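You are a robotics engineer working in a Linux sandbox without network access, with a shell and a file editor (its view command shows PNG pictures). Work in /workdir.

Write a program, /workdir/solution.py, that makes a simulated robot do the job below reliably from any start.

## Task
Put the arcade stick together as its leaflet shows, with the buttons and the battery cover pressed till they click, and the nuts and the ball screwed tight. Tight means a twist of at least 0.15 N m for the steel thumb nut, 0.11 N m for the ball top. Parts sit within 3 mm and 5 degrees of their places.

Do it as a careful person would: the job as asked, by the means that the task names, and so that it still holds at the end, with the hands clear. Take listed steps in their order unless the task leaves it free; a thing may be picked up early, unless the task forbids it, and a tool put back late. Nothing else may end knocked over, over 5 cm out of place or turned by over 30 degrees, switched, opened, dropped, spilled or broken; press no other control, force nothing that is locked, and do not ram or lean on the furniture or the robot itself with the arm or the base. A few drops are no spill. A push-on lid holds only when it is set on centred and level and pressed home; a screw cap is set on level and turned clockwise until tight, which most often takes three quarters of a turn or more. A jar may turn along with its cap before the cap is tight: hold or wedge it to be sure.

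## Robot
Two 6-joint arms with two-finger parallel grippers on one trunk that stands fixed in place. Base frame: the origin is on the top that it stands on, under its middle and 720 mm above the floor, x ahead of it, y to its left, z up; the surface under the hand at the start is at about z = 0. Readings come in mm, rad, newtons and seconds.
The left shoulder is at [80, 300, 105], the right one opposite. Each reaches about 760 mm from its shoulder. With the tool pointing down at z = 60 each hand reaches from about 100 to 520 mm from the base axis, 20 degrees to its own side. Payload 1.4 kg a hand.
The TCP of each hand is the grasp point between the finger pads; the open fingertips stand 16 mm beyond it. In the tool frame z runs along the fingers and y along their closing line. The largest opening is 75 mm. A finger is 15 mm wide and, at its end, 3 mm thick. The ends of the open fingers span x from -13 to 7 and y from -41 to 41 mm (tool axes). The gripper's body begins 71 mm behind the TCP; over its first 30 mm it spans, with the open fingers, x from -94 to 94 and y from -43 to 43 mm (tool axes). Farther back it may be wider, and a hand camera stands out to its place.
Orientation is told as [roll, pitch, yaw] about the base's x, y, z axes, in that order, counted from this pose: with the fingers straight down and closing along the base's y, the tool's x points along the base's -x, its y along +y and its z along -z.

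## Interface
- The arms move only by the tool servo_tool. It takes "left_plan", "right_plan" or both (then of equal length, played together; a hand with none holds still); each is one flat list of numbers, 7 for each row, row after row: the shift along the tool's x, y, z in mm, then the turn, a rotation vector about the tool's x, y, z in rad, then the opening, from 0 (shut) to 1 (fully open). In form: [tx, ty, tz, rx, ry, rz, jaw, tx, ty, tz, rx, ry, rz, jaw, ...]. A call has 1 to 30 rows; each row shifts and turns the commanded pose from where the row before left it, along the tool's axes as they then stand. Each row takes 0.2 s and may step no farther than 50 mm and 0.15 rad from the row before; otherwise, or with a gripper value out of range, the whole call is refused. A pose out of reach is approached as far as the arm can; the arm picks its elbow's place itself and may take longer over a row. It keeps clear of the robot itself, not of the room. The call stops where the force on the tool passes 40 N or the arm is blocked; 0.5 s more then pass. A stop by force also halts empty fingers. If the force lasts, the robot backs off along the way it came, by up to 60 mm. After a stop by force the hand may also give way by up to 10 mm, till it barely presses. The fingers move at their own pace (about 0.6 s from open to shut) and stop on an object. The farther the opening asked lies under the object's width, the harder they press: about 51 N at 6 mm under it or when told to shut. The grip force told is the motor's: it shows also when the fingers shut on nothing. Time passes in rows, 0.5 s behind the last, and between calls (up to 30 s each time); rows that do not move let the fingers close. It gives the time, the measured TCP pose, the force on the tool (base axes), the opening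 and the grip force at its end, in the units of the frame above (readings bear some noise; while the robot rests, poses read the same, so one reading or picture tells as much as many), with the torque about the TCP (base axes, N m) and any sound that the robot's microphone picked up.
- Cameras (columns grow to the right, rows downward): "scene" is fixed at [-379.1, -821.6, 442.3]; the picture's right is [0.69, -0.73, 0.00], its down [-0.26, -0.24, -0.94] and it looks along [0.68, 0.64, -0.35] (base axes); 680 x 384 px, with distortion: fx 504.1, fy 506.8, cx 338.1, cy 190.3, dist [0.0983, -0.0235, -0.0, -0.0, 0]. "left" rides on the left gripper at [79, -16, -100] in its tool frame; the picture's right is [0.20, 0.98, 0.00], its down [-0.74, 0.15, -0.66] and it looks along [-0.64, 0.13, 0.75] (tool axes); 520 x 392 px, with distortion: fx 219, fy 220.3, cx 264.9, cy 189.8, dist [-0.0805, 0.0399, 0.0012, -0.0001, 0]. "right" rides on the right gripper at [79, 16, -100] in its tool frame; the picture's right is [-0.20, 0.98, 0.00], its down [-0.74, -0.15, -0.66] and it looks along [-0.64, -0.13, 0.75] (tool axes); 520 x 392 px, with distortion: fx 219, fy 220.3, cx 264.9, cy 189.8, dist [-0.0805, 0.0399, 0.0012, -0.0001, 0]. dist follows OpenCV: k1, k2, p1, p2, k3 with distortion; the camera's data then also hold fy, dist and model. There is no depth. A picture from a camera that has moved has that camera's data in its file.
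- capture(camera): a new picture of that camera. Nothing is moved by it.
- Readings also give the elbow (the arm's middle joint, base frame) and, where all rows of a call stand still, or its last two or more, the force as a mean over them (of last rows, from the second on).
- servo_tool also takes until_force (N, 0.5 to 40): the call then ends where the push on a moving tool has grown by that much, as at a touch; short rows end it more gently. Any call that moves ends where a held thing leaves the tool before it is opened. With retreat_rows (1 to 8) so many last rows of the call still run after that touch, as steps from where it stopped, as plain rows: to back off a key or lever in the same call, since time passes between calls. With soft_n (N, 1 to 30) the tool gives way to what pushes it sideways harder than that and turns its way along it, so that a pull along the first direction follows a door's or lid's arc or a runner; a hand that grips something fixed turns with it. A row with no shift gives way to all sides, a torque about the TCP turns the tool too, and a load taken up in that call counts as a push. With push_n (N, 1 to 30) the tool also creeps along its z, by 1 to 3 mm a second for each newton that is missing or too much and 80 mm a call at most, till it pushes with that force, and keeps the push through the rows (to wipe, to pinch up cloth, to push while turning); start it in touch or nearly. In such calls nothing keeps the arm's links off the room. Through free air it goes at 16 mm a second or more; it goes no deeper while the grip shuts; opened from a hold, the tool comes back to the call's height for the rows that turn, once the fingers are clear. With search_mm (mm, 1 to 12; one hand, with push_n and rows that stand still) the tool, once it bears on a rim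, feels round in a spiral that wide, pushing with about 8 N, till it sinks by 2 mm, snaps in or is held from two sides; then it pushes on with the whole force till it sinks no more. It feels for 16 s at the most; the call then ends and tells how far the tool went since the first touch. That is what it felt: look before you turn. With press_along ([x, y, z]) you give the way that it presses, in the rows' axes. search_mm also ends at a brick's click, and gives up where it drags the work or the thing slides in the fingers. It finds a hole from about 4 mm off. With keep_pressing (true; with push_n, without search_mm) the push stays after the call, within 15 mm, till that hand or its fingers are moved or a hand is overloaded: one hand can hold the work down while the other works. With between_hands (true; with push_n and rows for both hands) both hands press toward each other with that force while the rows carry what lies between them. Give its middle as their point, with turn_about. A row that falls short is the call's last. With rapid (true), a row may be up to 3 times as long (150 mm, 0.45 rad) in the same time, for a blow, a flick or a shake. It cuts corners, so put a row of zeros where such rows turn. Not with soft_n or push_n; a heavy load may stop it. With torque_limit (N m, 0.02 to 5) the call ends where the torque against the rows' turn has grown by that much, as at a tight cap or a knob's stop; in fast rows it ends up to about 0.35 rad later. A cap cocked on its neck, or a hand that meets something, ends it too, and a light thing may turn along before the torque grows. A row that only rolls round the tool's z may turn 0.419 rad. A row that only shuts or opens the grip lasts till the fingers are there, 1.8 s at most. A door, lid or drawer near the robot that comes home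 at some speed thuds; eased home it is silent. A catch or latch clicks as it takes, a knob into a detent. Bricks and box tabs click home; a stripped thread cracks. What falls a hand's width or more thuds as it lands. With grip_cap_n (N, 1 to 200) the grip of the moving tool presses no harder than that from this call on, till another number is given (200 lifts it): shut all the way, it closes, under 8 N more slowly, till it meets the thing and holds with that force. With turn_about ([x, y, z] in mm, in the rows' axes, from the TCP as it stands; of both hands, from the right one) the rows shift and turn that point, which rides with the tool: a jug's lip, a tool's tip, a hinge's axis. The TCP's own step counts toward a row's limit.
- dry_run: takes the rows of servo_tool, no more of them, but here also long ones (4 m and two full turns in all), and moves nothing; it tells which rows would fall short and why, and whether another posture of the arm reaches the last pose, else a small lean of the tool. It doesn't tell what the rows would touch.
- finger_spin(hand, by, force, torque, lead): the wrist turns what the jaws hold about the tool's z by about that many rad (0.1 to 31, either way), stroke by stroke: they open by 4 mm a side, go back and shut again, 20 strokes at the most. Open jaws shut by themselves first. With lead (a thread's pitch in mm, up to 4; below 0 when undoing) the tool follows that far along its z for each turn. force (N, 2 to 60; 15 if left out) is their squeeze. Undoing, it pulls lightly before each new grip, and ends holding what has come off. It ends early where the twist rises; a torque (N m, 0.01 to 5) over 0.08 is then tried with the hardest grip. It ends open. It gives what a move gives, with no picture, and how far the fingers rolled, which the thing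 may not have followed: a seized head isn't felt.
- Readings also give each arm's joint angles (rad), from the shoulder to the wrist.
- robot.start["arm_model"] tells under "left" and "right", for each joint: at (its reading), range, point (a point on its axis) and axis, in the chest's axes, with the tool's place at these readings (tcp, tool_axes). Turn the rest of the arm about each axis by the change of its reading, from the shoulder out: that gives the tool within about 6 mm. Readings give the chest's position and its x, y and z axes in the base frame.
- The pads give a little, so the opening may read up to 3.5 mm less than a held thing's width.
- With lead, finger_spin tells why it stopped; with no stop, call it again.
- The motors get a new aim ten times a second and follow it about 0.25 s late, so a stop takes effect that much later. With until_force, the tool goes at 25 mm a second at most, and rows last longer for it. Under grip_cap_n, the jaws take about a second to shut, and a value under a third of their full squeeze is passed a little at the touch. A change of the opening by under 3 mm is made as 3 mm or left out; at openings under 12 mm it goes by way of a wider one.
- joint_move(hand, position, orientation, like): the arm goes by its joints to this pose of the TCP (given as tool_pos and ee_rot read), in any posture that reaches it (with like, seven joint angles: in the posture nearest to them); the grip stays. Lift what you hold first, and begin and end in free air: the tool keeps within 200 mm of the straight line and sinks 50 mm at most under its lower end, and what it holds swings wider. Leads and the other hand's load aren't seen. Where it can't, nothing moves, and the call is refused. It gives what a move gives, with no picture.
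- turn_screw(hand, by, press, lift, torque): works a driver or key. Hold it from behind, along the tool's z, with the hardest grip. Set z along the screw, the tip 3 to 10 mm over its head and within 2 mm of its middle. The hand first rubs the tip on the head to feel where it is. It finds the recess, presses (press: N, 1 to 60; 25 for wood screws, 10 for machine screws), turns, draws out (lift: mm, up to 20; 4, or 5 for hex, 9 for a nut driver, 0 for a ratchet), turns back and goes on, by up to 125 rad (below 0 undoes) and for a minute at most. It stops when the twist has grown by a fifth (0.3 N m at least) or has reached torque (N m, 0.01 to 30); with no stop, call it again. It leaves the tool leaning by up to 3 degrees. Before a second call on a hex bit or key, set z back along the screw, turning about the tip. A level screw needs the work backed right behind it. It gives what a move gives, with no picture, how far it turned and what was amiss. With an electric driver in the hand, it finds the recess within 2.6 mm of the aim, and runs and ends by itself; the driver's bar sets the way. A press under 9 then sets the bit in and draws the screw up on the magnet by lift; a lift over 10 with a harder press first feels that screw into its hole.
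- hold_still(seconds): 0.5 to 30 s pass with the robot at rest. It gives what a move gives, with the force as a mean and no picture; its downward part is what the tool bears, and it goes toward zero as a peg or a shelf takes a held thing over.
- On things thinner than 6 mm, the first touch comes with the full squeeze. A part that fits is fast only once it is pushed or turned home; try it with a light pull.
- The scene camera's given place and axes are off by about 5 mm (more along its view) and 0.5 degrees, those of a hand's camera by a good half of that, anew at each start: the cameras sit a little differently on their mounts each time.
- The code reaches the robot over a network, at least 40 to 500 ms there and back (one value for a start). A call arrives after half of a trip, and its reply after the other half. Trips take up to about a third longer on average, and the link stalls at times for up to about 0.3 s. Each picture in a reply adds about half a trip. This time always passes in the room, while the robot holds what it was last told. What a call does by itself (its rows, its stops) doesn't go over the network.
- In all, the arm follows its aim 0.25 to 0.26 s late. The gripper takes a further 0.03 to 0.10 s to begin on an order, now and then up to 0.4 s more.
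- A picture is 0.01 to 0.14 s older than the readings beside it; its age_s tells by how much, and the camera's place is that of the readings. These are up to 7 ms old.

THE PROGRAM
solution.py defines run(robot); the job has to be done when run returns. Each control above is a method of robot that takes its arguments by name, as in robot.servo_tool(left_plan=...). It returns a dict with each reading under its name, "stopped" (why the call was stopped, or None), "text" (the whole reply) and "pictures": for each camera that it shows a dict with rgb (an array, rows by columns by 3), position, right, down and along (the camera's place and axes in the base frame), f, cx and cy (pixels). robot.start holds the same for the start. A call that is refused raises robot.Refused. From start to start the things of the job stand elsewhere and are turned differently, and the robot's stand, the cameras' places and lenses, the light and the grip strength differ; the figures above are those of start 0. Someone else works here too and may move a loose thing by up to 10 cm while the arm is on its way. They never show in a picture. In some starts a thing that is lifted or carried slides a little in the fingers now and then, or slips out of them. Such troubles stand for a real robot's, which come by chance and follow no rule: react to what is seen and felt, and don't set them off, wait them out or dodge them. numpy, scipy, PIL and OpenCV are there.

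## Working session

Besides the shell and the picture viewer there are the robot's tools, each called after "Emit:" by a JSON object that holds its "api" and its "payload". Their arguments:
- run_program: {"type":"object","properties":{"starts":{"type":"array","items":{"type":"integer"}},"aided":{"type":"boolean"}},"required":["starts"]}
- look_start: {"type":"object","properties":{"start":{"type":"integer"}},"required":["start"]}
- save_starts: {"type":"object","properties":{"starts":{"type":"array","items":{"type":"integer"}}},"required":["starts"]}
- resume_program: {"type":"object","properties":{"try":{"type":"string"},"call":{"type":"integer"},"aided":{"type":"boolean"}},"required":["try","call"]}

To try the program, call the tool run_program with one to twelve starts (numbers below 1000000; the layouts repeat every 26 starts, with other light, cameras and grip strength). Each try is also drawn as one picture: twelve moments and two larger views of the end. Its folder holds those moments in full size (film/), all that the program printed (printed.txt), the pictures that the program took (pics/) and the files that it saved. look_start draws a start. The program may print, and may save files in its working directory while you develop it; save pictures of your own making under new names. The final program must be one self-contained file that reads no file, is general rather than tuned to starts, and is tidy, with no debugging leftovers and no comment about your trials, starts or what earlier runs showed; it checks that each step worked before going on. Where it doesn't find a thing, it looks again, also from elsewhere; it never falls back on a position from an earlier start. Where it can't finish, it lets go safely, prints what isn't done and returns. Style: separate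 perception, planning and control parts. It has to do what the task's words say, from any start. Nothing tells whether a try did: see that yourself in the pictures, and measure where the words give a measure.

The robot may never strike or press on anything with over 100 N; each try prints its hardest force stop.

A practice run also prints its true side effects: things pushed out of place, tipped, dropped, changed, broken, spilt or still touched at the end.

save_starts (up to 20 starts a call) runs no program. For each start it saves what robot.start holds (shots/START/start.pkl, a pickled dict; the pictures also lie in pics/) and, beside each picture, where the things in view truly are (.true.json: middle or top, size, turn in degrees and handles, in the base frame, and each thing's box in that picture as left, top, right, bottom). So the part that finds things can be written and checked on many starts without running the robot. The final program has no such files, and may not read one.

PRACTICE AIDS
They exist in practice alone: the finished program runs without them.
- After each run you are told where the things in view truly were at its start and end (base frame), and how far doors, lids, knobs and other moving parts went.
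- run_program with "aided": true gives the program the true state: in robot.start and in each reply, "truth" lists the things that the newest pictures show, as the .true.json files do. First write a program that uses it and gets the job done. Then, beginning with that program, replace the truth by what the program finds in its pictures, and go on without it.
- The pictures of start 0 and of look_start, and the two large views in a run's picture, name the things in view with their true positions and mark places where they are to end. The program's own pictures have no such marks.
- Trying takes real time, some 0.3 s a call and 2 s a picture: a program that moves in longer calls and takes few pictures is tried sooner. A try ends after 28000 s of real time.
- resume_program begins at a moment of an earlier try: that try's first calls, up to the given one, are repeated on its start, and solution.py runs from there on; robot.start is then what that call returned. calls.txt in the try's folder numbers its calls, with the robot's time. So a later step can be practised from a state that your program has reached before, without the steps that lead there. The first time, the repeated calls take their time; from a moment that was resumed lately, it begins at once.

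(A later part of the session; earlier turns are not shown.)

View /workdir/tmp/o.png

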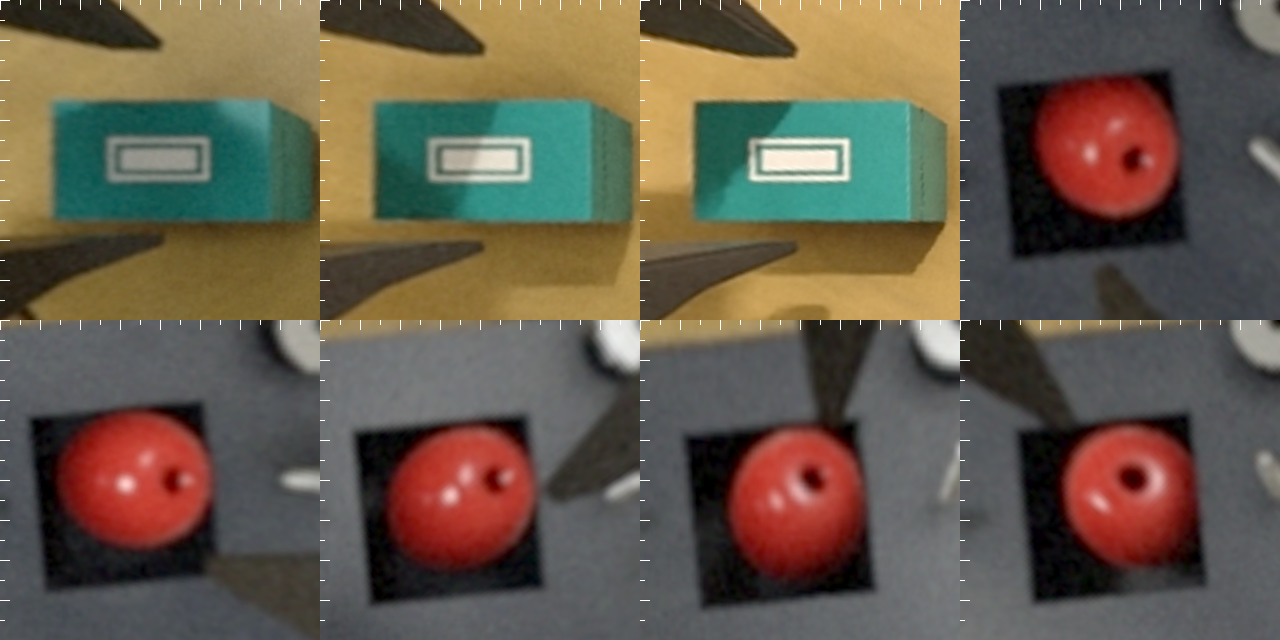

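```bash
cd /workdir; wc -l src/*.py; cat solution.py
```

```text
   26 src/00_head.py
  184 src/10_geometry.py
  141 src/20_kit.py
  174 src/30_outline.py
  162 src/32_calibration.py
  145 src/34_finder.py
  172 src/36_scene.py
  217 src/40_planner.py
  107 src/50_arm.py
  118 src/55_hand.py
  231 src/60_job.py
 1677 total
import sys
sys.path.insert(0,'/workdir/dev')
import drop
def run(robot): drop.go(robot)
```

```bash
cd /workdir; cat src/00_head.py src/10_geometry.py src/20_kit.py src/30_outline.py
```

```text
"""Assemble the arcade stick with the right arm, in the order of its leaflet.

Lengths are in mm and angles in rad. A pose is a 4 x 4 matrix. The world frame is
the base frame, levelled so that z = 0 is the table. The file has five parts:
geometry, the kit, perception, planning and control, and the job that uses them.
"""
from collections import Counter
from contextlib import suppress
from dataclasses import dataclass
from functools import cache, cached_property, lru_cache
from itertools import islice, product

import cv2
import numpy as np
from scipy.ndimage import gaussian_filter1d
from scipy.optimize import least_squares
from scipy.spatial import ConvexHull
from scipy.spatial.transform import Rotation

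DEG = np.pi / 180


class Trouble(Exception):
    """A step did not work out."""


# ======================================================================== geometry

def shift(x=0.0, y=0.0, z=0.0):
    pose = np.eye(4)
    pose[:3, 3] = x, y, z
    return pose


def turn(axis, angle):
    """Turn about x, y or z (0, 1, 2); an array of angles gives a stack of poses."""
    cos, sin = np.cos(angle), np.sin(angle)
    i, j = (axis + 1) % 3, (axis + 2) % 3
    pose = np.zeros(np.shape(angle) + (4, 4)) + np.eye(4)
    pose[..., i, i] = pose[..., j, j] = cos
    pose[..., j, i], pose[..., i, j] = sin, -sin
    return pose


def nudge(step):
    """Pose of six numbers: a shift, then a rotation vector."""
    pose = shift(*step[:3])
    pose[:3, :3] = Rotation.from_rotvec(step[3:]).as_matrix()
    return pose


def step_of(pose):
    """The six numbers of a pose, or of each pose in a stack."""
    return np.concatenate([pose[..., :3, 3], Rotation.from_matrix(pose[..., :3, :3]).as_rotvec()], -1)


def inverse(pose):
    return np.linalg.inv(pose)


def carry(pose, points):
    return np.asarray(points, float) @ pose[:3, :3].T + pose[:3, 3]


def upright(x, y, z, yaw=0.0):
    return shift(x, y, z) @ turn(2, yaw)


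def yaw_of(pose):
    return np.arctan2(pose[1, 0] - pose[0, 1], pose[0, 0] + pose[1, 1])


def tilt_of(pose):
    return np.arccos(np.clip(pose[2, 2], -1, 1))


def apart(pose, other):
    """The distance of two poses as seen from above."""
    return np.linalg.norm(pose[:2, 3] - other[:2, 3])


def wrap(angle, period=2 * np.pi):
    return (angle + period / 2) % period - period / 2


def cross_matrix(v):
    return np.array([[0, -v[2], v[1]], [v[2], 0, -v[0]], [-v[1], v[0], 0]])


def adjoint(pose):
    """Maps a small step in the pose's own frame to the same motion in its parent's."""
    rot = pose[:3, :3]
    return np.block([[rot, cross_matrix(pose[:3, 3]) @ rot], [np.zeros((3, 3)), rot]])


def spread(mm, degrees):
    """Covariance of a step from its deviations (one number or three of each kind)."""
    return np.diag(np.r_[np.ones(3) * mm, np.ones(3) * degrees * DEG] ** 2)


def jacobian(function, at, delta=1e-5):
    base = function(at)
    return np.stack([(function(at + delta * e) - base) / delta for e in np.eye(len(at))], -1)


FINGERS_DOWN = np.diag([-1.0, 1.0, -1.0, 1.0])
ARM_FOOT = np.array([60.0, -300.0, 105.0])
FOOT_PLATE = np.array([45.0, 100.0])    # half its length and width
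SHOULDER_OUT, UPPER_ARM, FOREARM, WRIST_DROP = 20.0, 264.0, (245.0, 60.0), 74.0
WRIST_TO_TCP = np.array([44.0, 0.0, 166.25])
JOINT_LOW = np.array([-2.583, -1.536, 0.035, -1.536, 0.035, -2.059])
JOINT_HIGH = np.array([3.019, 2.059, 3.054, 1.536, 3.107, 2.059])


def arm_frames(joints):
    """Frames of the shoulder, the elbow, the two wrist joints and the tool."""
    q = np.moveaxis(np.asarray(joints), -1, 0)
    shoulder = shift(*ARM_FOOT) @ turn(2, q[0]) @ shift(SHOULDER_OUT) @ turn(1, q[1])
    elbow = shoulder @ shift(z=UPPER_ARM) @ turn(1, q[2] - np.pi / 2)
    pitch = elbow @ shift(FOREARM[0], 0, FOREARM[1]) @ turn(1, q[3] - np.pi / 2)
    wrist = pitch @ shift(z=-WRIST_DROP)
    tool = wrist @ turn(0, np.pi / 2 - q[4]) @ turn(2, -q[5]) @ FINGERS_DOWN @ shift(*WRIST_TO_TCP)
    return shoulder, elbow, pitch, wrist, tool


def tool_at(joints):
    return arm_frames(joints)[-1]


def joints_for(tool):
    """Elbow-up joint angles for a tool pose (or a stack); NaN where it is out of reach."""
    wrist = tool[..., :3, 3] - tool[..., :3, :3] @ WRIST_TO_TCP - ARM_FOOT
    swing = np.arctan2(wrist[..., 1], wrist[..., 0])
    m = turn(2, -swing) @ tool @ FINGERS_DOWN
    pitch = np.arctan2(m[..., 0, 2], m[..., 2, 2])
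    side = -np.arcsin(np.clip(m[..., 1, 2], -1, 1))
    roll = np.arctan2(m[..., 1, 0], m[..., 1, 1])
    out = np.hypot(wrist[..., 0], wrist[..., 1]) - SHOULDER_OUT + WRIST_DROP * np.sin(pitch)
    up = wrist[..., 2] + WRIST_DROP * np.cos(pitch)
    forearm = np.hypot(*FOREARM)
    cos = (out ** 2 + up ** 2 - UPPER_ARM ** 2 - forearm ** 2) / (2 * UPPER_ARM * forearm)
    bend = np.arccos(np.where(np.abs(cos) < 1, cos, np.nan))
    shoulder = np.arctan2(out, up) - np.arctan2(forearm * np.sin(bend), UPPER_ARM + forearm * np.cos(bend))
    elbow = bend + np.arctan2(FOREARM[1], FOREARM[0])
    return np.stack([swing, shoulder, elbow, pitch + np.pi - shoulder - elbow, np.pi / 2 - side, -roll], -1)


def joint_room(joints):
    """How far the nearest joint is from its limit; negative where the pose is out of reach."""
    return np.nan_to_num(np.minimum(joints - JOINT_LOW, JOINT_HIGH - joints).min(-1), nan=-1.0)


class Piece:
    """A convex solid, or a flat mark, given by its corner points.

    Its outline may not show at all, or may blend into the other pieces of the same thing."""

    def __init__(self, points, outlined=True, blends=False):
        self.points = np.asarray(points, float)
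        self.outlined, self.blends = outlined, blends
        self.flat = np.ptp(self.points[:, 2]) < 1e-6
        self.centre = self.points.mean(0)
        self.radius = np.linalg.norm(self.points - self.centre, axis=1).max()
        if not self.flat:
            self.planes = np.unique(ConvexHull(self.points).equations.round(6), axis=0)

    def hides(self, eye, points, margin):
        """Which points cannot be seen from the eye, with the piece grown by the margin."""
        hidden = np.zeros(len(points), bool)
        if self.flat:
            return hidden
        rays, middle = points - eye, self.centre - eye
        aside = middle @ middle - (rays @ middle) ** 2 / np.einsum("ij,ij->i", rays, rays)
        near = aside < (self.radius + 2 * abs(margin)) ** 2
        if near.any():
            rate = self.planes[:, :3] @ rays[near].T + 1e-12
            cross = (margin - self.planes[:, :3] @ eye - self.planes[:, 3])[:, None] / rate
            enter, leave = np.where(rate < 0, cross, -np.inf).max(0), np.where(rate > 0, cross, np.inf).min(0)
            hidden[near] = (enter < leave) & (enter < 1) & (leave > 0)
        return hidden

    def distance(self, points):
        """A lower bound of each point's distance from the piece; negative inside."""
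        return (self.planes[:, :3] @ points.T + self.planes[:, 3:]).max(0)

    @cached_property
    def lid(self):
        """Points on the piece's top, a few mm apart."""
        top = self.points[:, 2].max()
        rim = self.points[self.points[:, 2] > top - 0.35 * np.ptp(self.points[:, 2])]
        low, high = rim.min(0), rim.max(0)
        grid = np.stack(np.meshgrid(*(np.linspace(low[i], high[i], int((high[i] - low[i]) / 6) + 2) for i in (0, 1)),
                                    top - 0.01), -1).reshape(-1, 3)
        return np.vstack([rim[::1 + len(rim) // 40], grid[self.distance(grid) < 0.5]])


def lathe(profile, at=(0.0, 0.0), sides=48, **looks):
    """A piece turned about a vertical axis, from (radius, height) pairs."""
    angles = np.arange(sides) * 2 * np.pi / sides
    return Piece([(at[0] + r * np.cos(a), at[1] + r * np.sin(a), z) for r, z in profile for a in angles], **looks)


def block(half_x, half_y, heights, at=(0.0, 0.0), corner=0.0, **looks):
    """A box, or with one height a flat rectangle, whose upright edges may be rounded."""
    arc = np.linspace(0, np.pi / 2, 5 if corner else 1)
    return Piece([(at[0] + sx * (half_x - corner + corner * np.cos(a)),
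                   at[1] + sy * (half_y - corner + corner * np.sin(a)), z)
                  for z in heights for sx in (-1, 1) for sy in (-1, 1) for a in arc], **looks)


# ========================================================================= the kit
# The case's frame lies in the middle of its top: x to the player's right, y away from them.
# A part's frame lies in the middle of its foot.

CASE_TOP = 46.0
CASE_HALF = (134.7, 87.8)
RINGS = {"green": (100, 8), "yellow": (52, 10), "red": (4, 2),
         "purple": (96, -46), "orange": (48, -44), "blue": (0, -52)}
SMALL_HOLES = ((62, 63), (106, 63))
BAY, WELL = (-14, 59), (-88, -8)
STUDS = ((-88, -52), (-88, 36))
STUD_TOP = 19.0

CASE_BODY = block(*CASE_HALF, (-CASE_TOP, 0), outlined=False)
CASE_STUDS = [lathe([(3, 0), (3, STUD_TOP)], at, outlined=False, sides=12) for at in STUDS]
CASE_MARKS = [block(*CASE_HALF, (0,)), block(27.55, 15.45, (0,), BAY), block(22.75, 22.75, (0,), WELL),
              *(lathe([(radius, 0)], at) for at in RINGS.values() for radius in (20.7, 15.2)),
              *(lathe([(11.6, 0)], at) for at in SMALL_HOLES)]

# A paint is a hue and its leeway in degrees, and ranges of saturation and brightness.
PAINTS = {"red": (3, 10, (0.45, 1), (0.12, 1)), "orange": (24, 6.5, (0.78, 1), (0.38, 1)),
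          "yellow": (53, 7.5, (0.7, 1), (0.3, 1)), "green": (115, 28, (0.35, 1), (0.15, 1)),
          "blue": (210, 16, (0.38, 1), (0.25, 1)), "purple": (285, 30, (0.28, 1), (0.18, 1)),
          "teal": (171, 16, (0.35, 1), (0.15, 1)), "white": (0, 180, (0, 0.34), (0.48, 1)),
          "steel": (0, 180, (0, 0.42), (0.3, 1)), "grey": (0, 180, (0, 0.36), (0.17, 0.75)),
          "black": (0, 180, (0, 0.5), (0, 0.45)), "wood": (37, 9, (0.42, 0.92), (0.13, 1))}


@dataclass(eq=False)
class Kind:
    """What a sort of part looks like, and where the fingers take it."""
    name: str
    pieces: list
    paint: str
    face: Piece             # a flat patch that shows the paint from wherever it is seen
    grip_widths: tuple      # across its y, and for a box also across its x
    grip_height: float      # of the pads' hold, above the foot
    grip_depth: float       # how far the fingertips reach beyond that hold
    period: float = 0.0     # the turn after which it looks the same; 0 if it is round

    def __post_init__(self):
        self.solids = [piece for piece in self.pieces if not piece.flat]
        corners = np.vstack([piece.points for piece in self.solids])
        self.height = corners[:, 2].max()
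        self.radius = np.hypot(*corners[:, :2].T).max()
        self.rise = self.height - self.grip_height + self.grip_depth    # how far it reaches up between the fingers

    def skew(self, grasp):
        """How far a box is from lying square between the fingers, for a pose of the tool in its frame."""
        angle = abs(wrap(np.arctan2(grasp[0, 1], grasp[1, 1]), np.pi / 2))
        return angle if len(self.grip_widths) > 1 and angle > 10 * DEG else 0.0

    def width(self, grasp):
        """Between the fingers."""
        skew = self.skew(grasp)
        return self.grip_widths[0 if abs(grasp[1, 1]) > 0.7 else -1] / np.cos(skew) + 14 * np.tan(skew)

    def opening(self, grasp):
        """That the fingers come down with."""
        return min(self.width(grasp) + 12, FULL_OPENING)

    def leeway(self, grasp):
        """How far from its middle a box can be taken, as a shift in its frame."""
        across = int(abs(grasp[1, 1]) > 0.7)
        length, width = self.grip_widths[across], self.grip_widths[1 - across]
        return np.eye(2)[1 - across] * max(0.0, (length - width * np.tan(self.skew(grasp))) / 2 - 6)

    def awkward(self, grasp):
        """Whether a grip is askew, far off the middle, or leans so far that the camera cannot place the part."""
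        return (self.skew(grasp) > 0 or np.hypot(*carry(grasp, [0, 0, FINGER_TIP])[:2]) > 8
                or tilt_of(grasp @ FINGERS_DOWN) > 20 * DEG)


def button(colour, radius):
    pieces = [lathe([(radius - 3.2, 0), (radius - 3.2, 16)], outlined=False), lathe([(radius, 16), (radius, 19)]),
              lathe([(radius - 4, 19), (radius - 4, 27), (radius - 5, 28)], blends=True)]
    return Kind(f"{colour} button", pieces, colour, lathe([(radius - 1, 22)]), (2 * radius - 8,), 25.5, 3.5)


BUTTONS = {"white": button("white", 14), **{colour: button(colour, 17) for colour in RINGS}}
BATTERY = Kind("battery pack", [block(27, 15, (0, 32))], "teal", block(27, 15, (24,)), (30, 54), 29, 3.5, np.pi)
COVER = Kind("battery cover", [block(30.8, 18.8, (0.5, 13.7), corner=2)], "grey", block(30.7, 19, (11,)),
             (38, 61.4), 8.5, 5.5, np.pi)
JOYSTICK = Kind("joystick unit",
                [block(22, 22, (0, 22)), block(25.9, 58, (22, 29.8)), block(25.9, 58, (29.8,)),
                 lathe([(4.5, 29.8), (4.5, 66.8)], sides=16), lathe([(3, 66.8), (3, 75.3)], sides=16),
                 lathe([(3.4, 29.8)], (0, 44), sides=16), lathe([(3.4, 29.8)], (0, -44), sides=16)],
                "steel", block(25.9, 58, (29.8,)), (9,), 52, 12, np.pi)
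NUT = Kind("thumb nut", [lathe([(11.5, 0), (11.5, 9)]), lathe([(11.5, 9)]), lathe([(2.9, 9)], sides=16)],
           "steel", lathe([(11.5, 9)]), (23,), 5, 3.5)
SLEEVE = Kind("shaft sleeve", [lathe([(8.7, 0), (8.7, 32.6)]), lathe([(5.1, 32.6)])], "red", lathe([(8.7, 16)]),
              (17.4,), 23, 9)
WASHER = Kind("dust washer", [lathe([(20.7, 0), (20.7, 3)]), lathe([(13.5, 3), (13.5, 10.8)], blends=True),
                              lathe([(9.6, 10.8)])], "black", lathe([(21, 4)]), (26.5,), 8.2, 3)
BALL = Kind("ball top", [lathe([(17 * np.cos(a), 15 + 17 * np.sin(a)) for a in np.linspace(-1.08, 1.5, 14)], sides=32)],
            "red", lathe([(17, 15)]), (34,), 15, 8)


@dataclass(eq=False)
class Step:
    """One part's way into the case. Heights are those of its foot above the case's top."""
    kind: Kind
    place: tuple
    entry: float            # where it first can meet anything
    inside: float           # it cannot get so low unless it has found its way in
    seat: float
    clicks: bool = False
    turns: float = 0.0      # the length of its thread


LEAFLET = [Step(BATTERY, BAY, 0, -5, -24), Step(COVER, BAY, 9, 5.5, 0, clicks=True),
           *(Step(BUTTONS["white"], at, 0, -5, -16, clicks=True) for at in SMALL_HOLES),
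           *(Step(BUTTONS[colour], at, 0, -5, -16, clicks=True) for colour, at in RINGS.items()),
           Step(JOYSTICK, WELL, 0, -8, -22),
           *(Step(NUT, at, STUD_TOP, 15.5, 8, turns=6) for at in STUDS),
           Step(SLEEVE, WELL, 54, 40, 8), Step(WASHER, WELL, 41, 35, 8), Step(BALL, WELL, 54, 50.5, 44, turns=3)]

# A finger's cross sections: z, near and far x, and the inner and outer y at each of the two.
FINGER_SECTIONS = ((11.75, 6.4, -5.6, 0.0, 0.0, 2.4, 1.8), (-16.3, 7.8, -28.2, 0.2, 0.35, 6.4, 3.0),
                   (-52.0, 8.0, -61.3, 3.0, 5.6, 21.1, 18.0), (-71.0, 8.0, -94.0, 3.0, 5.6, 22.0, 22.0))
FINGER_TIP, FULL_OPENING = 13.3, 75.0
HAND_BODY = block(52, 50, (-101, -70), (-42, 0), outlined=False)
CAMERA_MOUNT = block(45, 20, (-125, -84), (50, 12))
WRIST = lathe([(60, -210), (60, -101)], (-44, 0), sides=12)


def finger(side, width=0.0):
    corners = [[(x, side * (width / 2 + y), z) for x, y in ((near, inner), (near, outer), (far, inner_far),
                                                            (far, outer_far))]
               for z, near, far, inner, inner_far, outer, outer_far in FINGER_SECTIONS]
    return [Piece(corners[i] + corners[i + 1], outlined=i < 2) for i in range(len(corners) - 1)]


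FINGERS = {side: finger(side) for side in (-1, 1)}


def hand_pieces(width):
    """The hand's pieces and their poses in the tool's frame."""
    return [(HAND_BODY, np.eye(4))] + [(piece, shift(y=side * width / 2))
                                       for side, pieces in FINGERS.items() for piece in pieces]

# ====================================================================== perception

@dataclass
class Fit:
    pose: np.ndarray            # of the thing, in the camera's frame
    information: np.ndarray     # what the edges alone say about a step of that pose
    measured: np.ndarray        # the step to where the edges alone would put it
    seen: int                   # outline points in view
    support: float              # the share of them that lie on an edge


class Picture:
    """One picture with its lens, and the fitting of known outlines to its edges."""
    CAP = 9.0

    def __init__(self, data):
        self.rgb = np.asarray(data["rgb"])
        self.size = np.array(self.rgb.shape[1::-1])
        self.focal = np.array([data["f"], data.get("fy", data["f"])], float)
        self.middle = np.array([data["cx"], data["cy"]], float)
        self.dist = np.array(data.get("dist", np.zeros(5)), float)

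    @cached_property
    def _paint_bits(self):
        smooth = cv2.GaussianBlur(self.rgb.astype(np.float32), (0, 0), 0.7) / 255
        h, s, v = cv2.split(cv2.cvtColor(smooth, cv2.COLOR_RGB2HSV))
        return sum(np.uint16(1 << i) * ((180 - np.abs(np.abs(h - hue) - 180) <= leeway)
                                        & (s >= saturation[0]) & (s <= saturation[1])
                                        & (v >= brightness[0]) & (v <= brightness[1] + 1e-3))
                   for i, (hue, leeway, saturation, brightness) in enumerate(PAINTS.values()))

    def painted(self, paint):
        """Which pixels show a paint: 255 where they do, else 0."""
        return np.uint8(255) * (self._paint_bits & (1 << list(PAINTS).index(paint)) > 0)

    @lru_cache(maxsize=4)
    def _edge_maps(self):
        """The picture as brightness and two colour contrasts, and their slopes by column and by row."""
        red, green, blue = cv2.split(self.rgb.astype(np.float32))
        channels = cv2.merge([(red + green + blue) / 3, red - green, (red + green) / 2 - blue])
        smooth = cv2.GaussianBlur(channels, (0, 0), 0.8)
        return channels, [cv2.Sobel(smooth, cv2.CV_32F, dx, 1 - dx) / 8 for dx in (1, 0)]

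    def pixels(self, points):
        """Where points of the camera's frame show."""
        depth = np.maximum(points[..., 2], 1.0)
        x, y = points[..., 0] / depth, points[..., 1] / depth
        k1, k2, p1, p2, k3 = self.dist
        r2 = np.minimum(x * x + y * y, 4.0)
        gain = 1 + r2 * (k1 + r2 * (k2 + r2 * k3))
        bent = np.stack([x * gain + 2 * p1 * x * y + p2 * (r2 + 2 * x * x),
                         y * gain + p1 * (r2 + 2 * y * y) + 2 * p2 * x * y], -1)
        return bent * self.focal + self.middle

    def rays(self, pixels):
        plain = (np.asarray(pixels, float).reshape(-1, 1, 2) - self.middle) / self.focal
        stop = (cv2.TERM_CRITERIA_COUNT, 20, 0)
        flat = cv2.undistortPointsIter(plain, np.eye(3), self.dist, None, None, stop).reshape(-1, 2)
        return np.c_[flat, np.ones(len(flat))]

    def shows(self, pixels, border=4):
        return ((pixels >= border) & (pixels <= self.size - 1 - border)).all(-1)

    @staticmethod
    def sample(image, pixels, how=cv2.INTER_LINEAR):
        pixels = np.ascontiguousarray(pixels, np.float32)
        return cv2.remap(image, pixels, None, how, borderMode=cv2.BORDER_REPLICATE)

    def _rim(self, piece, pose):
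        """Points on the piece's outline that are in the picture, about 2.5 pixels apart, and the way it runs."""
        seen = carry(pose, piece.points)
        flat = piece.points[:, :2] if piece.flat else 100 * seen[:, :2] / np.maximum(seen[:, 2:], 5.0)
        corners = piece.points[cv2.convexHull(flat.astype(np.float32), returnPoints=False).ravel()]
        sides = np.roll(corners, -1, 0) - corners
        lengths = np.linalg.norm(sides, axis=1) + 1e-9
        ends = np.cumsum(lengths)
        marks = np.arange(0.1, ends[-1], 0.25 + ends[-1] / 2500)
        i = np.searchsorted(ends, marks)
        ways = sides[i] / lengths[i, None]
        points = corners[i] + (marks - ends[i] + lengths[i])[:, None] * ways
        seen = carry(pose, points)
        pixels = self.pixels(seen)
        shown = self.shows(pixels) & (seen[:, 2] > 15)
        run = np.cumsum(shown * np.minimum(np.linalg.norm(pixels - np.roll(pixels, 1, 0), axis=1), 2.5))
        chosen = np.diff(run // np.clip(2.5, run[-1] / 260, run[-1] / 12 + 1e-3), prepend=0) > 0
        return points[chosen], ways[chosen]

    def outline(self, pieces, pose, blockers=(), keep=None):
        """The visible outline points in the thing's frame, their pixels and outward normals.

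        Blockers are (piece, its pose in the camera's frame, margin)."""
        eye = inverse(pose)[:3, 3]
        points, ways = [], []
        for piece in pieces:
            if piece.outlined:
                rim, way = self._rim(piece, pose)
                free = np.ones(len(rim), bool) if keep is None else keep(rim)
                for other in pieces:
                    if other is not piece:
                        free &= ~other.hides(eye, 2 * rim - eye if piece.blends else rim, -0.15)
                points.append(rim[free])
                ways.append(way[free])
        points, ways = np.vstack(points), np.vstack(ways)
        seen = carry(pose, points)
        free = ~self.hidden(seen, blockers)
        points, ways, seen = points[free], ways[free], seen[free]
        pixels = self.pixels(seen)
        tangent = self.pixels(carry(pose, points + 0.05 * ways)) - pixels
        tangent /= np.linalg.norm(tangent, axis=1)[:, None] + 1e-12
        return points, pixels, tangent[:, ::-1] * [1, -1]

    @staticmethod
    def hidden(points, blockers):
        hidden = np.zeros(len(points), bool)
        for piece, pose, margin in blockers:
            back = inverse(pose)
            hidden |= piece.hides(back[:3, 3], carry(back, points), margin)
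        return hidden

    def edge_strength(self, pixels, normals):
        """Capped contrast across an outline; pixels may hold several trial outlines."""
        by_x, by_y = (self.sample(slope, pixels) for slope in self._edge_maps()[1])
        across = np.linalg.norm(by_x * normals[..., :1] + by_y * normals[..., 1:], axis=-1)
        along = np.linalg.norm(by_y * normals[..., :1] - by_x * normals[..., 1:], axis=-1)
        return np.clip(across - 0.5 * along, 0, self.CAP).mean(-1) / self.CAP

    def _best_slide(self, pixels, normals, reach):
        """The shift in the picture that lays an outline best on edges."""
        steps = np.arange(-np.ceil(reach), np.ceil(reach) + 1)
        slides = np.stack(np.meshgrid(steps, steps), -1).reshape(-1, 2)
        few = slice(None, None, max(1, len(pixels) // 120))
        score = self.edge_strength(pixels[few] + slides[:, None], normals[few])
        return slides[np.argmax(score * (1 - 0.15 * (slides ** 2).sum(1) / reach ** 2))]

    def _edge_offsets(self, pixels, normals, reach):
        """How far the nearest clear edge lies along each normal, and its contrast."""
        steps = np.arange(-reach - 2, reach + 2.01, 0.25)
        line = pixels[:, None] + steps[:, None] * normals[:, None]
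        aside = normals[:, None, ::-1] * [1, -1]
        profile = sum(self.sample(self._edge_maps()[0], line + k * aside, cv2.INTER_CUBIC) for k in (-1, 0, 1)) / 3
        slope = 4 * np.linalg.norm(gaussian_filter1d(profile, 2.2, axis=1, order=1), axis=2)
        peak = (slope[:, 1:-1] >= slope[:, :-2]) & (slope[:, 1:-1] > slope[:, 2:]) & (np.abs(steps[1:-1]) <= reach)
        merit = peak * np.sqrt(slope[:, 1:-1]) * np.exp(-0.5 * (steps[1:-1] / reach) ** 2)
        row, best = np.arange(len(pixels)), merit.argmax(1) + 1
        before, top, after = (slope[row, best + k] for k in (-1, 0, 1))
        offset = steps[best] + 0.125 * (before - after) / np.minimum(before - 2 * top + after, -1e-6)
        return np.clip(offset, -reach, reach), top * peak.any(1)

    def fit(self, pieces, pose, covariance, blockers=(), reach=3.0, keep=None):
        """Moves a thing's pose, as far as its covariance allows, till its outline lies on edges."""
        prior, guess = np.linalg.inv(covariance), pose
        stages = ([None] if reach > 3 else []) + [3.0, 2.0, 1.5, 1.5]
        for window in stages:
            points, pixels, normals = self.outline(pieces, pose, blockers, keep)
            if len(points) < 10:
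                return Fit(guess, np.zeros((6, 6)), np.zeros(6), len(points), 0.0)
            if window is None:
                offsets, trust = normals @ self._best_slide(pixels, normals, reach), np.ones(len(points))
            else:
                offsets, contrast = self._edge_offsets(pixels, normals, window)
                trust = np.clip((contrast - 2.0) / 8.0, 0, 1)
            rates = jacobian(lambda s: (self.pixels(carry(pose @ nudge(s), points)) * normals).sum(1), np.zeros(6))
            strayed, step = step_of(inverse(guess) @ pose), np.zeros(6)
            noise = 0.6 * max(1.0, np.sqrt(len(points) / 60))
            for width in (2.0, 1.0, 0.5, 0.5) if window else (50.0,):
                weight = trust / (1 + ((offsets - rates @ step) / (width * (window or 2.0) / 2)) ** 2) / noise ** 2
                information, pull = rates.T @ (weight[:, None] * rates), rates.T @ (weight * offsets)
                step = np.linalg.solve(information + prior, pull - prior @ strayed)
            pose = pose @ nudge(step)
        measured = np.linalg.solve(information + 1e-4 * prior, pull - information @ step)
        on_edge = (np.abs(offsets - rates @ step) < 0.8) & (trust > 0.1)
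        return Fit(pose, information, measured, len(points), on_edge.mean())
```

```bash
cd /workdir; cat src/32_calibration.py src/34_finder.py
```

```text
@dataclass
class Stance:
    """The arm as it reads: joint angles, which way each was last driven, and the opening."""
    joints: np.ndarray
    drive: np.ndarray
    width: float


@dataclass
class Shot:
    """A picture, and how the arm stood and what it held when it was taken."""
    picture: Picture
    stance: Stance
    held: object = None


class Calibration:
    """Learns, from views of the case, where the hand and its camera truly are.

    The unknowns are the joints' zero offsets, their sag and play, the camera's seat on the
    hand, the height and lean of the stand, and each place where the case has stood."""
    OFFSET, SAG, PLAY, SEAT, STAND = slice(0, 6), slice(6, 9), slice(9, 15), slice(15, 21), slice(21, 24)
    MEAN = np.r_[np.zeros(6), np.array([0.5, 0.15, 0.95, -0.15, -0.03, 0, -0.03, -0.1, -0.05]) * DEG, np.zeros(9)]
    DEVIATION = np.r_[np.array([0.6, 0.6, 0.6, 3, 3, 3, 0.3, 0.2, 0.3, 0.04, 0.02, 0.02, 0.03, 0.04, 0.03]) * DEG,
                      np.full(3, 3.0), np.full(3, 0.35 * DEG), 4.0, 0.7 * DEG, 0.7 * DEG]
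    TOOL_NOISE = spread(0.3, 0.1)

    def __init__(self, nominal_seat):
        self.nominal_seat = nominal_seat
        self.values, self.mean, self.deviation = self.MEAN.copy(), self.MEAN.copy(), self.DEVIATION.copy()
        self.covariance = np.diag(self.deviation ** 2)
        self.views, self.finger_views = [], []

    @property
    def knows_case(self):
        return len(self.values) > len(self.MEAN)

    def _pick(self, values):
        return self.values if values is None else values

    def _stand(self, values):
        height, roll, pitch = values[self.STAND]
        return shift(*ARM_FOOT) @ shift(z=height) @ turn(0, roll) @ turn(1, pitch) @ shift(*-ARM_FOOT)

    def _joint_errors(self, joints, values):
        *links, tool = arm_frames(joints)
        load = (tool @ shift(-30, 0, -130))[..., :2, 3]
        outward = np.stack([np.cos(joints[..., 0]), np.sin(joints[..., 0])], -1)
        errors = np.zeros_like(joints) + values[self.OFFSET]
        for i, link in enumerate(links[:3]):
            errors[..., i + 1] += values[self.SAG][i] * ((load - link[..., :2, 3]) * outward).sum(-1) / 300
        return errors

    def tool(self, joints, drive=0.0, values=None):
        """The true pose of the tool for joint readings."""
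        values = self._pick(values)
        return self._stand(values) @ tool_at(joints + self._joint_errors(joints, values) + drive * values[self.PLAY])

    def joints(self, tool):
        """The joint readings that put the tool truly at a pose."""
        true = joints_for(inverse(self._stand(self.values)) @ tool)
        return true - self._joint_errors(true - self.values[self.OFFSET], self.values)

    def seat(self, values=None):
        """The camera's pose in the tool's frame."""
        return nudge(self._pick(values)[self.SEAT]) @ self.nominal_seat

    def camera(self, stance, values=None):
        return self.tool(stance.joints, stance.drive, values) @ self.seat(values)

    def case(self, values=None, first=-3):
        x, y, yaw = self._pick(values)[first:][:3]
        return upright(x, y, CASE_TOP, yaw)

    def _in_view(self, stance, place):
        def seen(values):
            return inverse(self.camera(stance, values)) @ place(values)
        pose = seen(self.values)
        rates = jacobian(lambda values: step_of(inverse(pose) @ seen(values)), self.values)
        return pose, rates @ self.covariance @ rates.T + self._noise(pose)

    def case_in_view(self, stance):
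        """The case's pose in the camera's frame, and the covariance of a step of it."""
        return self._in_view(stance, self.case)

    def view_noise(self, stance, pose):
        """The covariance with which a pose of the world is known in the camera's frame."""
        return self._in_view(stance, lambda values: pose)[1]

    def _noise(self, case_seen):
        to_case = adjoint(inverse(self.seat() @ case_seen))
        return to_case @ self.TOOL_NOISE @ to_case.T

    def add_case_place(self, pose):
        """The case is seen for the first time, or has been moved."""
        place = [pose[0, 3], pose[1, 3], yaw_of(pose)]
        self.values, self.mean = np.r_[self.values, place], np.r_[self.mean, place]
        self.deviation = np.r_[self.deviation, 40.0, 40.0, 0.3]
        self.solve()

    @staticmethod
    def _whitener(information, noise):
        weights, axes = np.linalg.eigh(np.linalg.solve(np.eye(6) + information @ noise, information))
        return np.sqrt(np.maximum(weights, 0))[:, None] * axes.T

    def add_view(self, stance, fit):
        pose = fit.pose @ nudge(fit.measured)
        self.views.append((stance.joints, stance.drive, inverse(pose),
                           self._whitener(fit.information, self._noise(pose)), len(self.values) - 3))
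        self.solve()

    def add_finger_view(self, fit):
        pose = fit.pose @ nudge(fit.measured)
        self.finger_views.append((inverse(pose), self._whitener(fit.information, spread(0.15, 0.1))))
        self.solve()

    def _misfits(self, values):
        misfits = [whiten @ step_of(back @ inverse(self.seat(values))) for back, whiten in self.finger_views]
        if self.views:
            joints, drives, backs, whiteners, firsts = (np.array(column) for column in zip(*self.views))
            cases = {first: self.case(values, first) for first in set(firsts)}
            seen = inverse(self.tool(joints, drives, values) @ self.seat(values)) @ [cases[i] for i in firsts]
            misfits += list((whiteners @ step_of(backs @ seen)[..., None])[..., 0])
        return np.reshape(misfits, (-1, 6))

    def solve(self):
        for _ in range(3):
            misfits = self._misfits(self.values)
            weight = np.repeat(1 / (1 + (misfits ** 2).sum(1) / 30), 6)
            rates = jacobian(self._misfits, self.values).reshape(-1, len(self.values))
            self.covariance = np.linalg.inv(rates.T @ (weight[:, None] * rates) + np.diag(self.deviation ** -2.0))
            step = self.covariance @ (rates.T @ (weight * misfits.ravel())
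                                      + (self.values - self.mean) / self.deviation ** 2)
            self.values = self.values - step
            if np.abs(step / self.deviation).max() < 0.05:
                break


def pose_of(position, rotation):
    pose = shift(*position)
    pose[:3, :3] = rotation.as_matrix()
    return pose


def read_tool(reply):
    return pose_of(reply["right_tool_pos"], Rotation.from_euler("xyz", reply["right_ee_rot"])) @ FINGERS_DOWN


def read_camera(data):
    return pose_of(data["position"], Rotation.from_matrix(np.array([data["right"], data["down"], data["along"]]).T))


def read_joints(reply):
    """The joint angles, sharpened by the reading of the tool's pose."""
    joints = np.delete(np.array(reply["right_joint angles"], float), 2)
    back, scale = inverse(read_tool(reply)), np.r_[np.full(3, 0.1), np.full(3, 5e-4)]

    def misfit(q):
        return np.r_[step_of(back @ tool_at(q)) / scale, (q - joints) / 5e-4]
    return joints - np.linalg.lstsq(jacobian(misfit, joints), misfit(joints), rcond=None)[0]




CELL = 3.0
CELLS = np.stack(np.meshgrid(np.arange(0, 700, CELL), np.arange(-680, 260, CELL), indexing="ij"), -1)


@dataclass(eq=False)
class Thing:
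    """A part and its pose: in the world, in the case's frame if mounted, in the tool's if held."""
    kind: Kind
    pose: np.ndarray
    score: float = 1.0

    def solids(self, frame=np.eye(4)):
        return [(piece, frame @ self.pose) for piece in self.kind.solids]

    def covers(self, other):
        """Whether the middle of another thing lies within this one, or nearly."""
        x, y, _ = carry(inverse(self.pose), other.pose[:3, 3])
        return (np.abs([x, y]) < np.abs(self.kind.face.points[:, :2]).max(0) + 8).all()


class View:
    """A picture with the camera's place in the world and the solids known to be in its way."""

    def __init__(self, picture, camera, solids):
        self.picture, self.camera, self.back = picture, camera, inverse(camera)
        self.blockers = [(piece, self.back @ pose, 1.2) for piece, pose in solids]
        self._plane = None, None, None

    def behind(self, solids):
        """The same view with more solids in its way."""
        view = View(self.picture, self.camera, solids)
        view.blockers += self.blockers
        return view

    def sight(self, points):
        """The pixels of world points, and how well each is seen (0 if not at all)."""
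        seen = carry(self.back, points)
        pixels, distance = self.picture.pixels(seen), np.linalg.norm(seen, axis=1)
        clear = self.picture.shows(pixels, 2) & (seen[:, 2] > 0.45 * distance) & (distance < 520)
        clear[clear] = ~self.picture.hidden(seen[clear], self.blockers)
        return pixels, clear * (200 / np.maximum(distance, 150)) ** 3

    def from_above(self, paint, height):
        """Where a paint shows on a level plane, cell by cell, and how well each cell is seen."""
        if height != self._plane[0]:
            pixels, weight = self.sight(np.c_[CELLS.reshape(-1, 2), np.full(CELLS.size // 2, height)])
            self._plane = height, np.float32(pixels).reshape(CELLS.shape), np.float32(weight).reshape(CELLS.shape[:2])
        _, pixels, weight = self._plane
        return self.picture.sample(self.picture.painted(paint), pixels) / np.float32(255), weight

    def fit(self, pieces, pose, covariance, reach, keep=None):
        """Fits an outline; both poses are in the world."""
        blockers = [blocker for blocker in self.blockers if blocker[0] not in pieces]
        fit = self.picture.fit(pieces, self.back @ pose, covariance, blockers, reach, keep)
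        fit.pose = self.camera @ fit.pose
        return fit

    def fit_standing(self, kind, pose, covariance, reach):
        """Fits a part that stands on the table; the foot of a grey one melts into its shadow, and is left out."""
        return self.fit(kind.pieces, pose, covariance, reach, lambda rim: (rim[:, 2] > 1) | (kind.paint != "grey"))


def face_stencils(face, yaw):
    """The cells inside a face and those in a band round it."""
    steps = np.arange(-np.ceil(face.radius / CELL) - 4, np.ceil(face.radius / CELL) + 5) * CELL
    cells = np.stack(np.meshgrid(steps, steps, indexing="ij"), -1) @ turn(2, yaw)[:2, :2]
    sides = ConvexHull(face.points[:, :2]).equations
    outside = (cells @ sides[:, :2].T + sides[:, 2]).max(-1)
    return (outside < -1).astype(np.float32), ((outside > 4) & (outside < 11)).astype(np.float32)


def paint_share(views, paint, height):
    """The share of the views that show a paint in each cell, and whether the cell is seen."""
    layers = [view.from_above(paint, height) for view in views]
    total = sum(weight for _, weight in layers)
    seen = np.minimum(total / 0.1, 1)
    return seen * sum(shown * weight for shown, weight in layers) / (total + 1e-6), seen


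def likely_places(kind, views):
    """Places where the kind's paint fills its face, with table and not that paint round it; best first."""
    share, seen = paint_share(views, kind.paint, kind.face.centre[2])
    wood, _ = paint_share(views, "wood", kind.face.centre[2])

    def means(stencil, *layers):
        total = cv2.filter2D(seen, -1, stencil) + 0.1 * stencil.sum()
        return [cv2.filter2D(layer, -1, stencil) / total for layer in layers]

    def likeness(inside, band):
        (filled,), (spilled, table) = means(inside, share), means(band, share, wood)
        return filled * (1 - spilled) * (0.6 + 0.4 * table)
    yaws = np.arange(0, kind.period, 12 * DEG) if kind.period else np.zeros(1)
    scores = np.array([likeness(*face_stencils(kind.face, yaw)) for yaw in yaws])
    best = scores.max(0)
    peaks = np.argwhere((best == cv2.dilate(best, np.ones((9, 9)))) & (best > 0.2))
    return sorted((Thing(kind, upright(*CELLS[i, j], 0, yaws[scores[:, i, j].argmax()]), best[i, j]) for i, j in peaks),
                  key=lambda thing: -thing.score)


def upright_spread(kind, mm, degrees, height=0.5):
    """Covariance of a part that stands upright, its place known so well."""
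    return spread([mm, mm, height], [0.1, 0.1, degrees if kind.period else 0.01])


def examine(thing, views, least=0.01, share=0.0):
    """Fits a thing that stands on the table to its best views and scores it.

    Gives None if no view shows it at least that well, and such a share of it."""
    kind, pose = thing.kind, thing.pose
    probes = np.vstack([kind.face.points[::max(1, len(kind.face.points) // 8)], [0, 0, kind.height]])
    sights = [view.sight(carry(pose, probes))[1] for view in views]
    shown = np.mean(np.array(sights) > 0, 1)
    merits = np.mean(sights, 1) * shown ** 2 * (shown >= share)
    best = [i for i in np.argsort(-merits)[:4] if merits[i] > max(0.15 * merits.max(), least)]
    if not best:
        return None
    for mm, degrees, reach in ((4.0, 6.0, 7.0), (1.0, 1.5, 2.0)):
        fits = [views[i].fit_standing(kind, pose, upright_spread(kind, mm, degrees), reach) for i in best]
        weights = [merits[i] * fit.support ** 4 + 1e-9 for i, fit in zip(best, fits)]
        step = np.average([step_of(inverse(pose) @ fit.pose) for fit in fits], 0, weights)
        pose = pose @ upright(*step[:2], 0, step[5])
    return Thing(kind, pose, np.average([fit.support for fit in fits], weights=[fit.seen + 1e-9 for fit in fits]))


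def ring_pattern(view):
    """The case's rough pose from its coloured rings, with the rings' middles in its frame and in the world."""
    layers = {colour: view.from_above(colour, CASE_TOP + 2) for colour in RINGS}
    glows = {colour: np.sqrt(cv2.GaussianBlur(shown * (weight > 0), (0, 0), 12 / CELL))
             for colour, (shown, weight) in layers.items()}
    best = 0.0, np.eye(4)
    for yaw in np.arange(0, 360, 4) * DEG:
        score = sum(np.roll(glows[colour], -np.round(turn(2, yaw)[:2, :2] @ at / CELL).astype(int), (0, 1))
                    for colour, at in RINGS.items())
        if score.max() > best[0]:
            best = score.max(), upright(*CELLS.reshape(-1, 2)[score.argmax()], CASE_TOP, yaw)
    known, found = [], []
    for colour, (shown, weight) in layers.items():
        distance = np.linalg.norm(CELLS - carry(best[1], [*RINGS[colour], 0])[:2], axis=-1)
        ring = shown * (distance < 32)
        if (weight[distance < 22] > 0).all() and ring.sum() * CELL ** 2 > 300:
            known.append([*RINGS[colour], 0])
            found.append([*np.average(CELLS.reshape(-1, 2), 0, ring.ravel()), CASE_TOP + 2])
    return best[1], np.array(known, float), np.array(found)
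```

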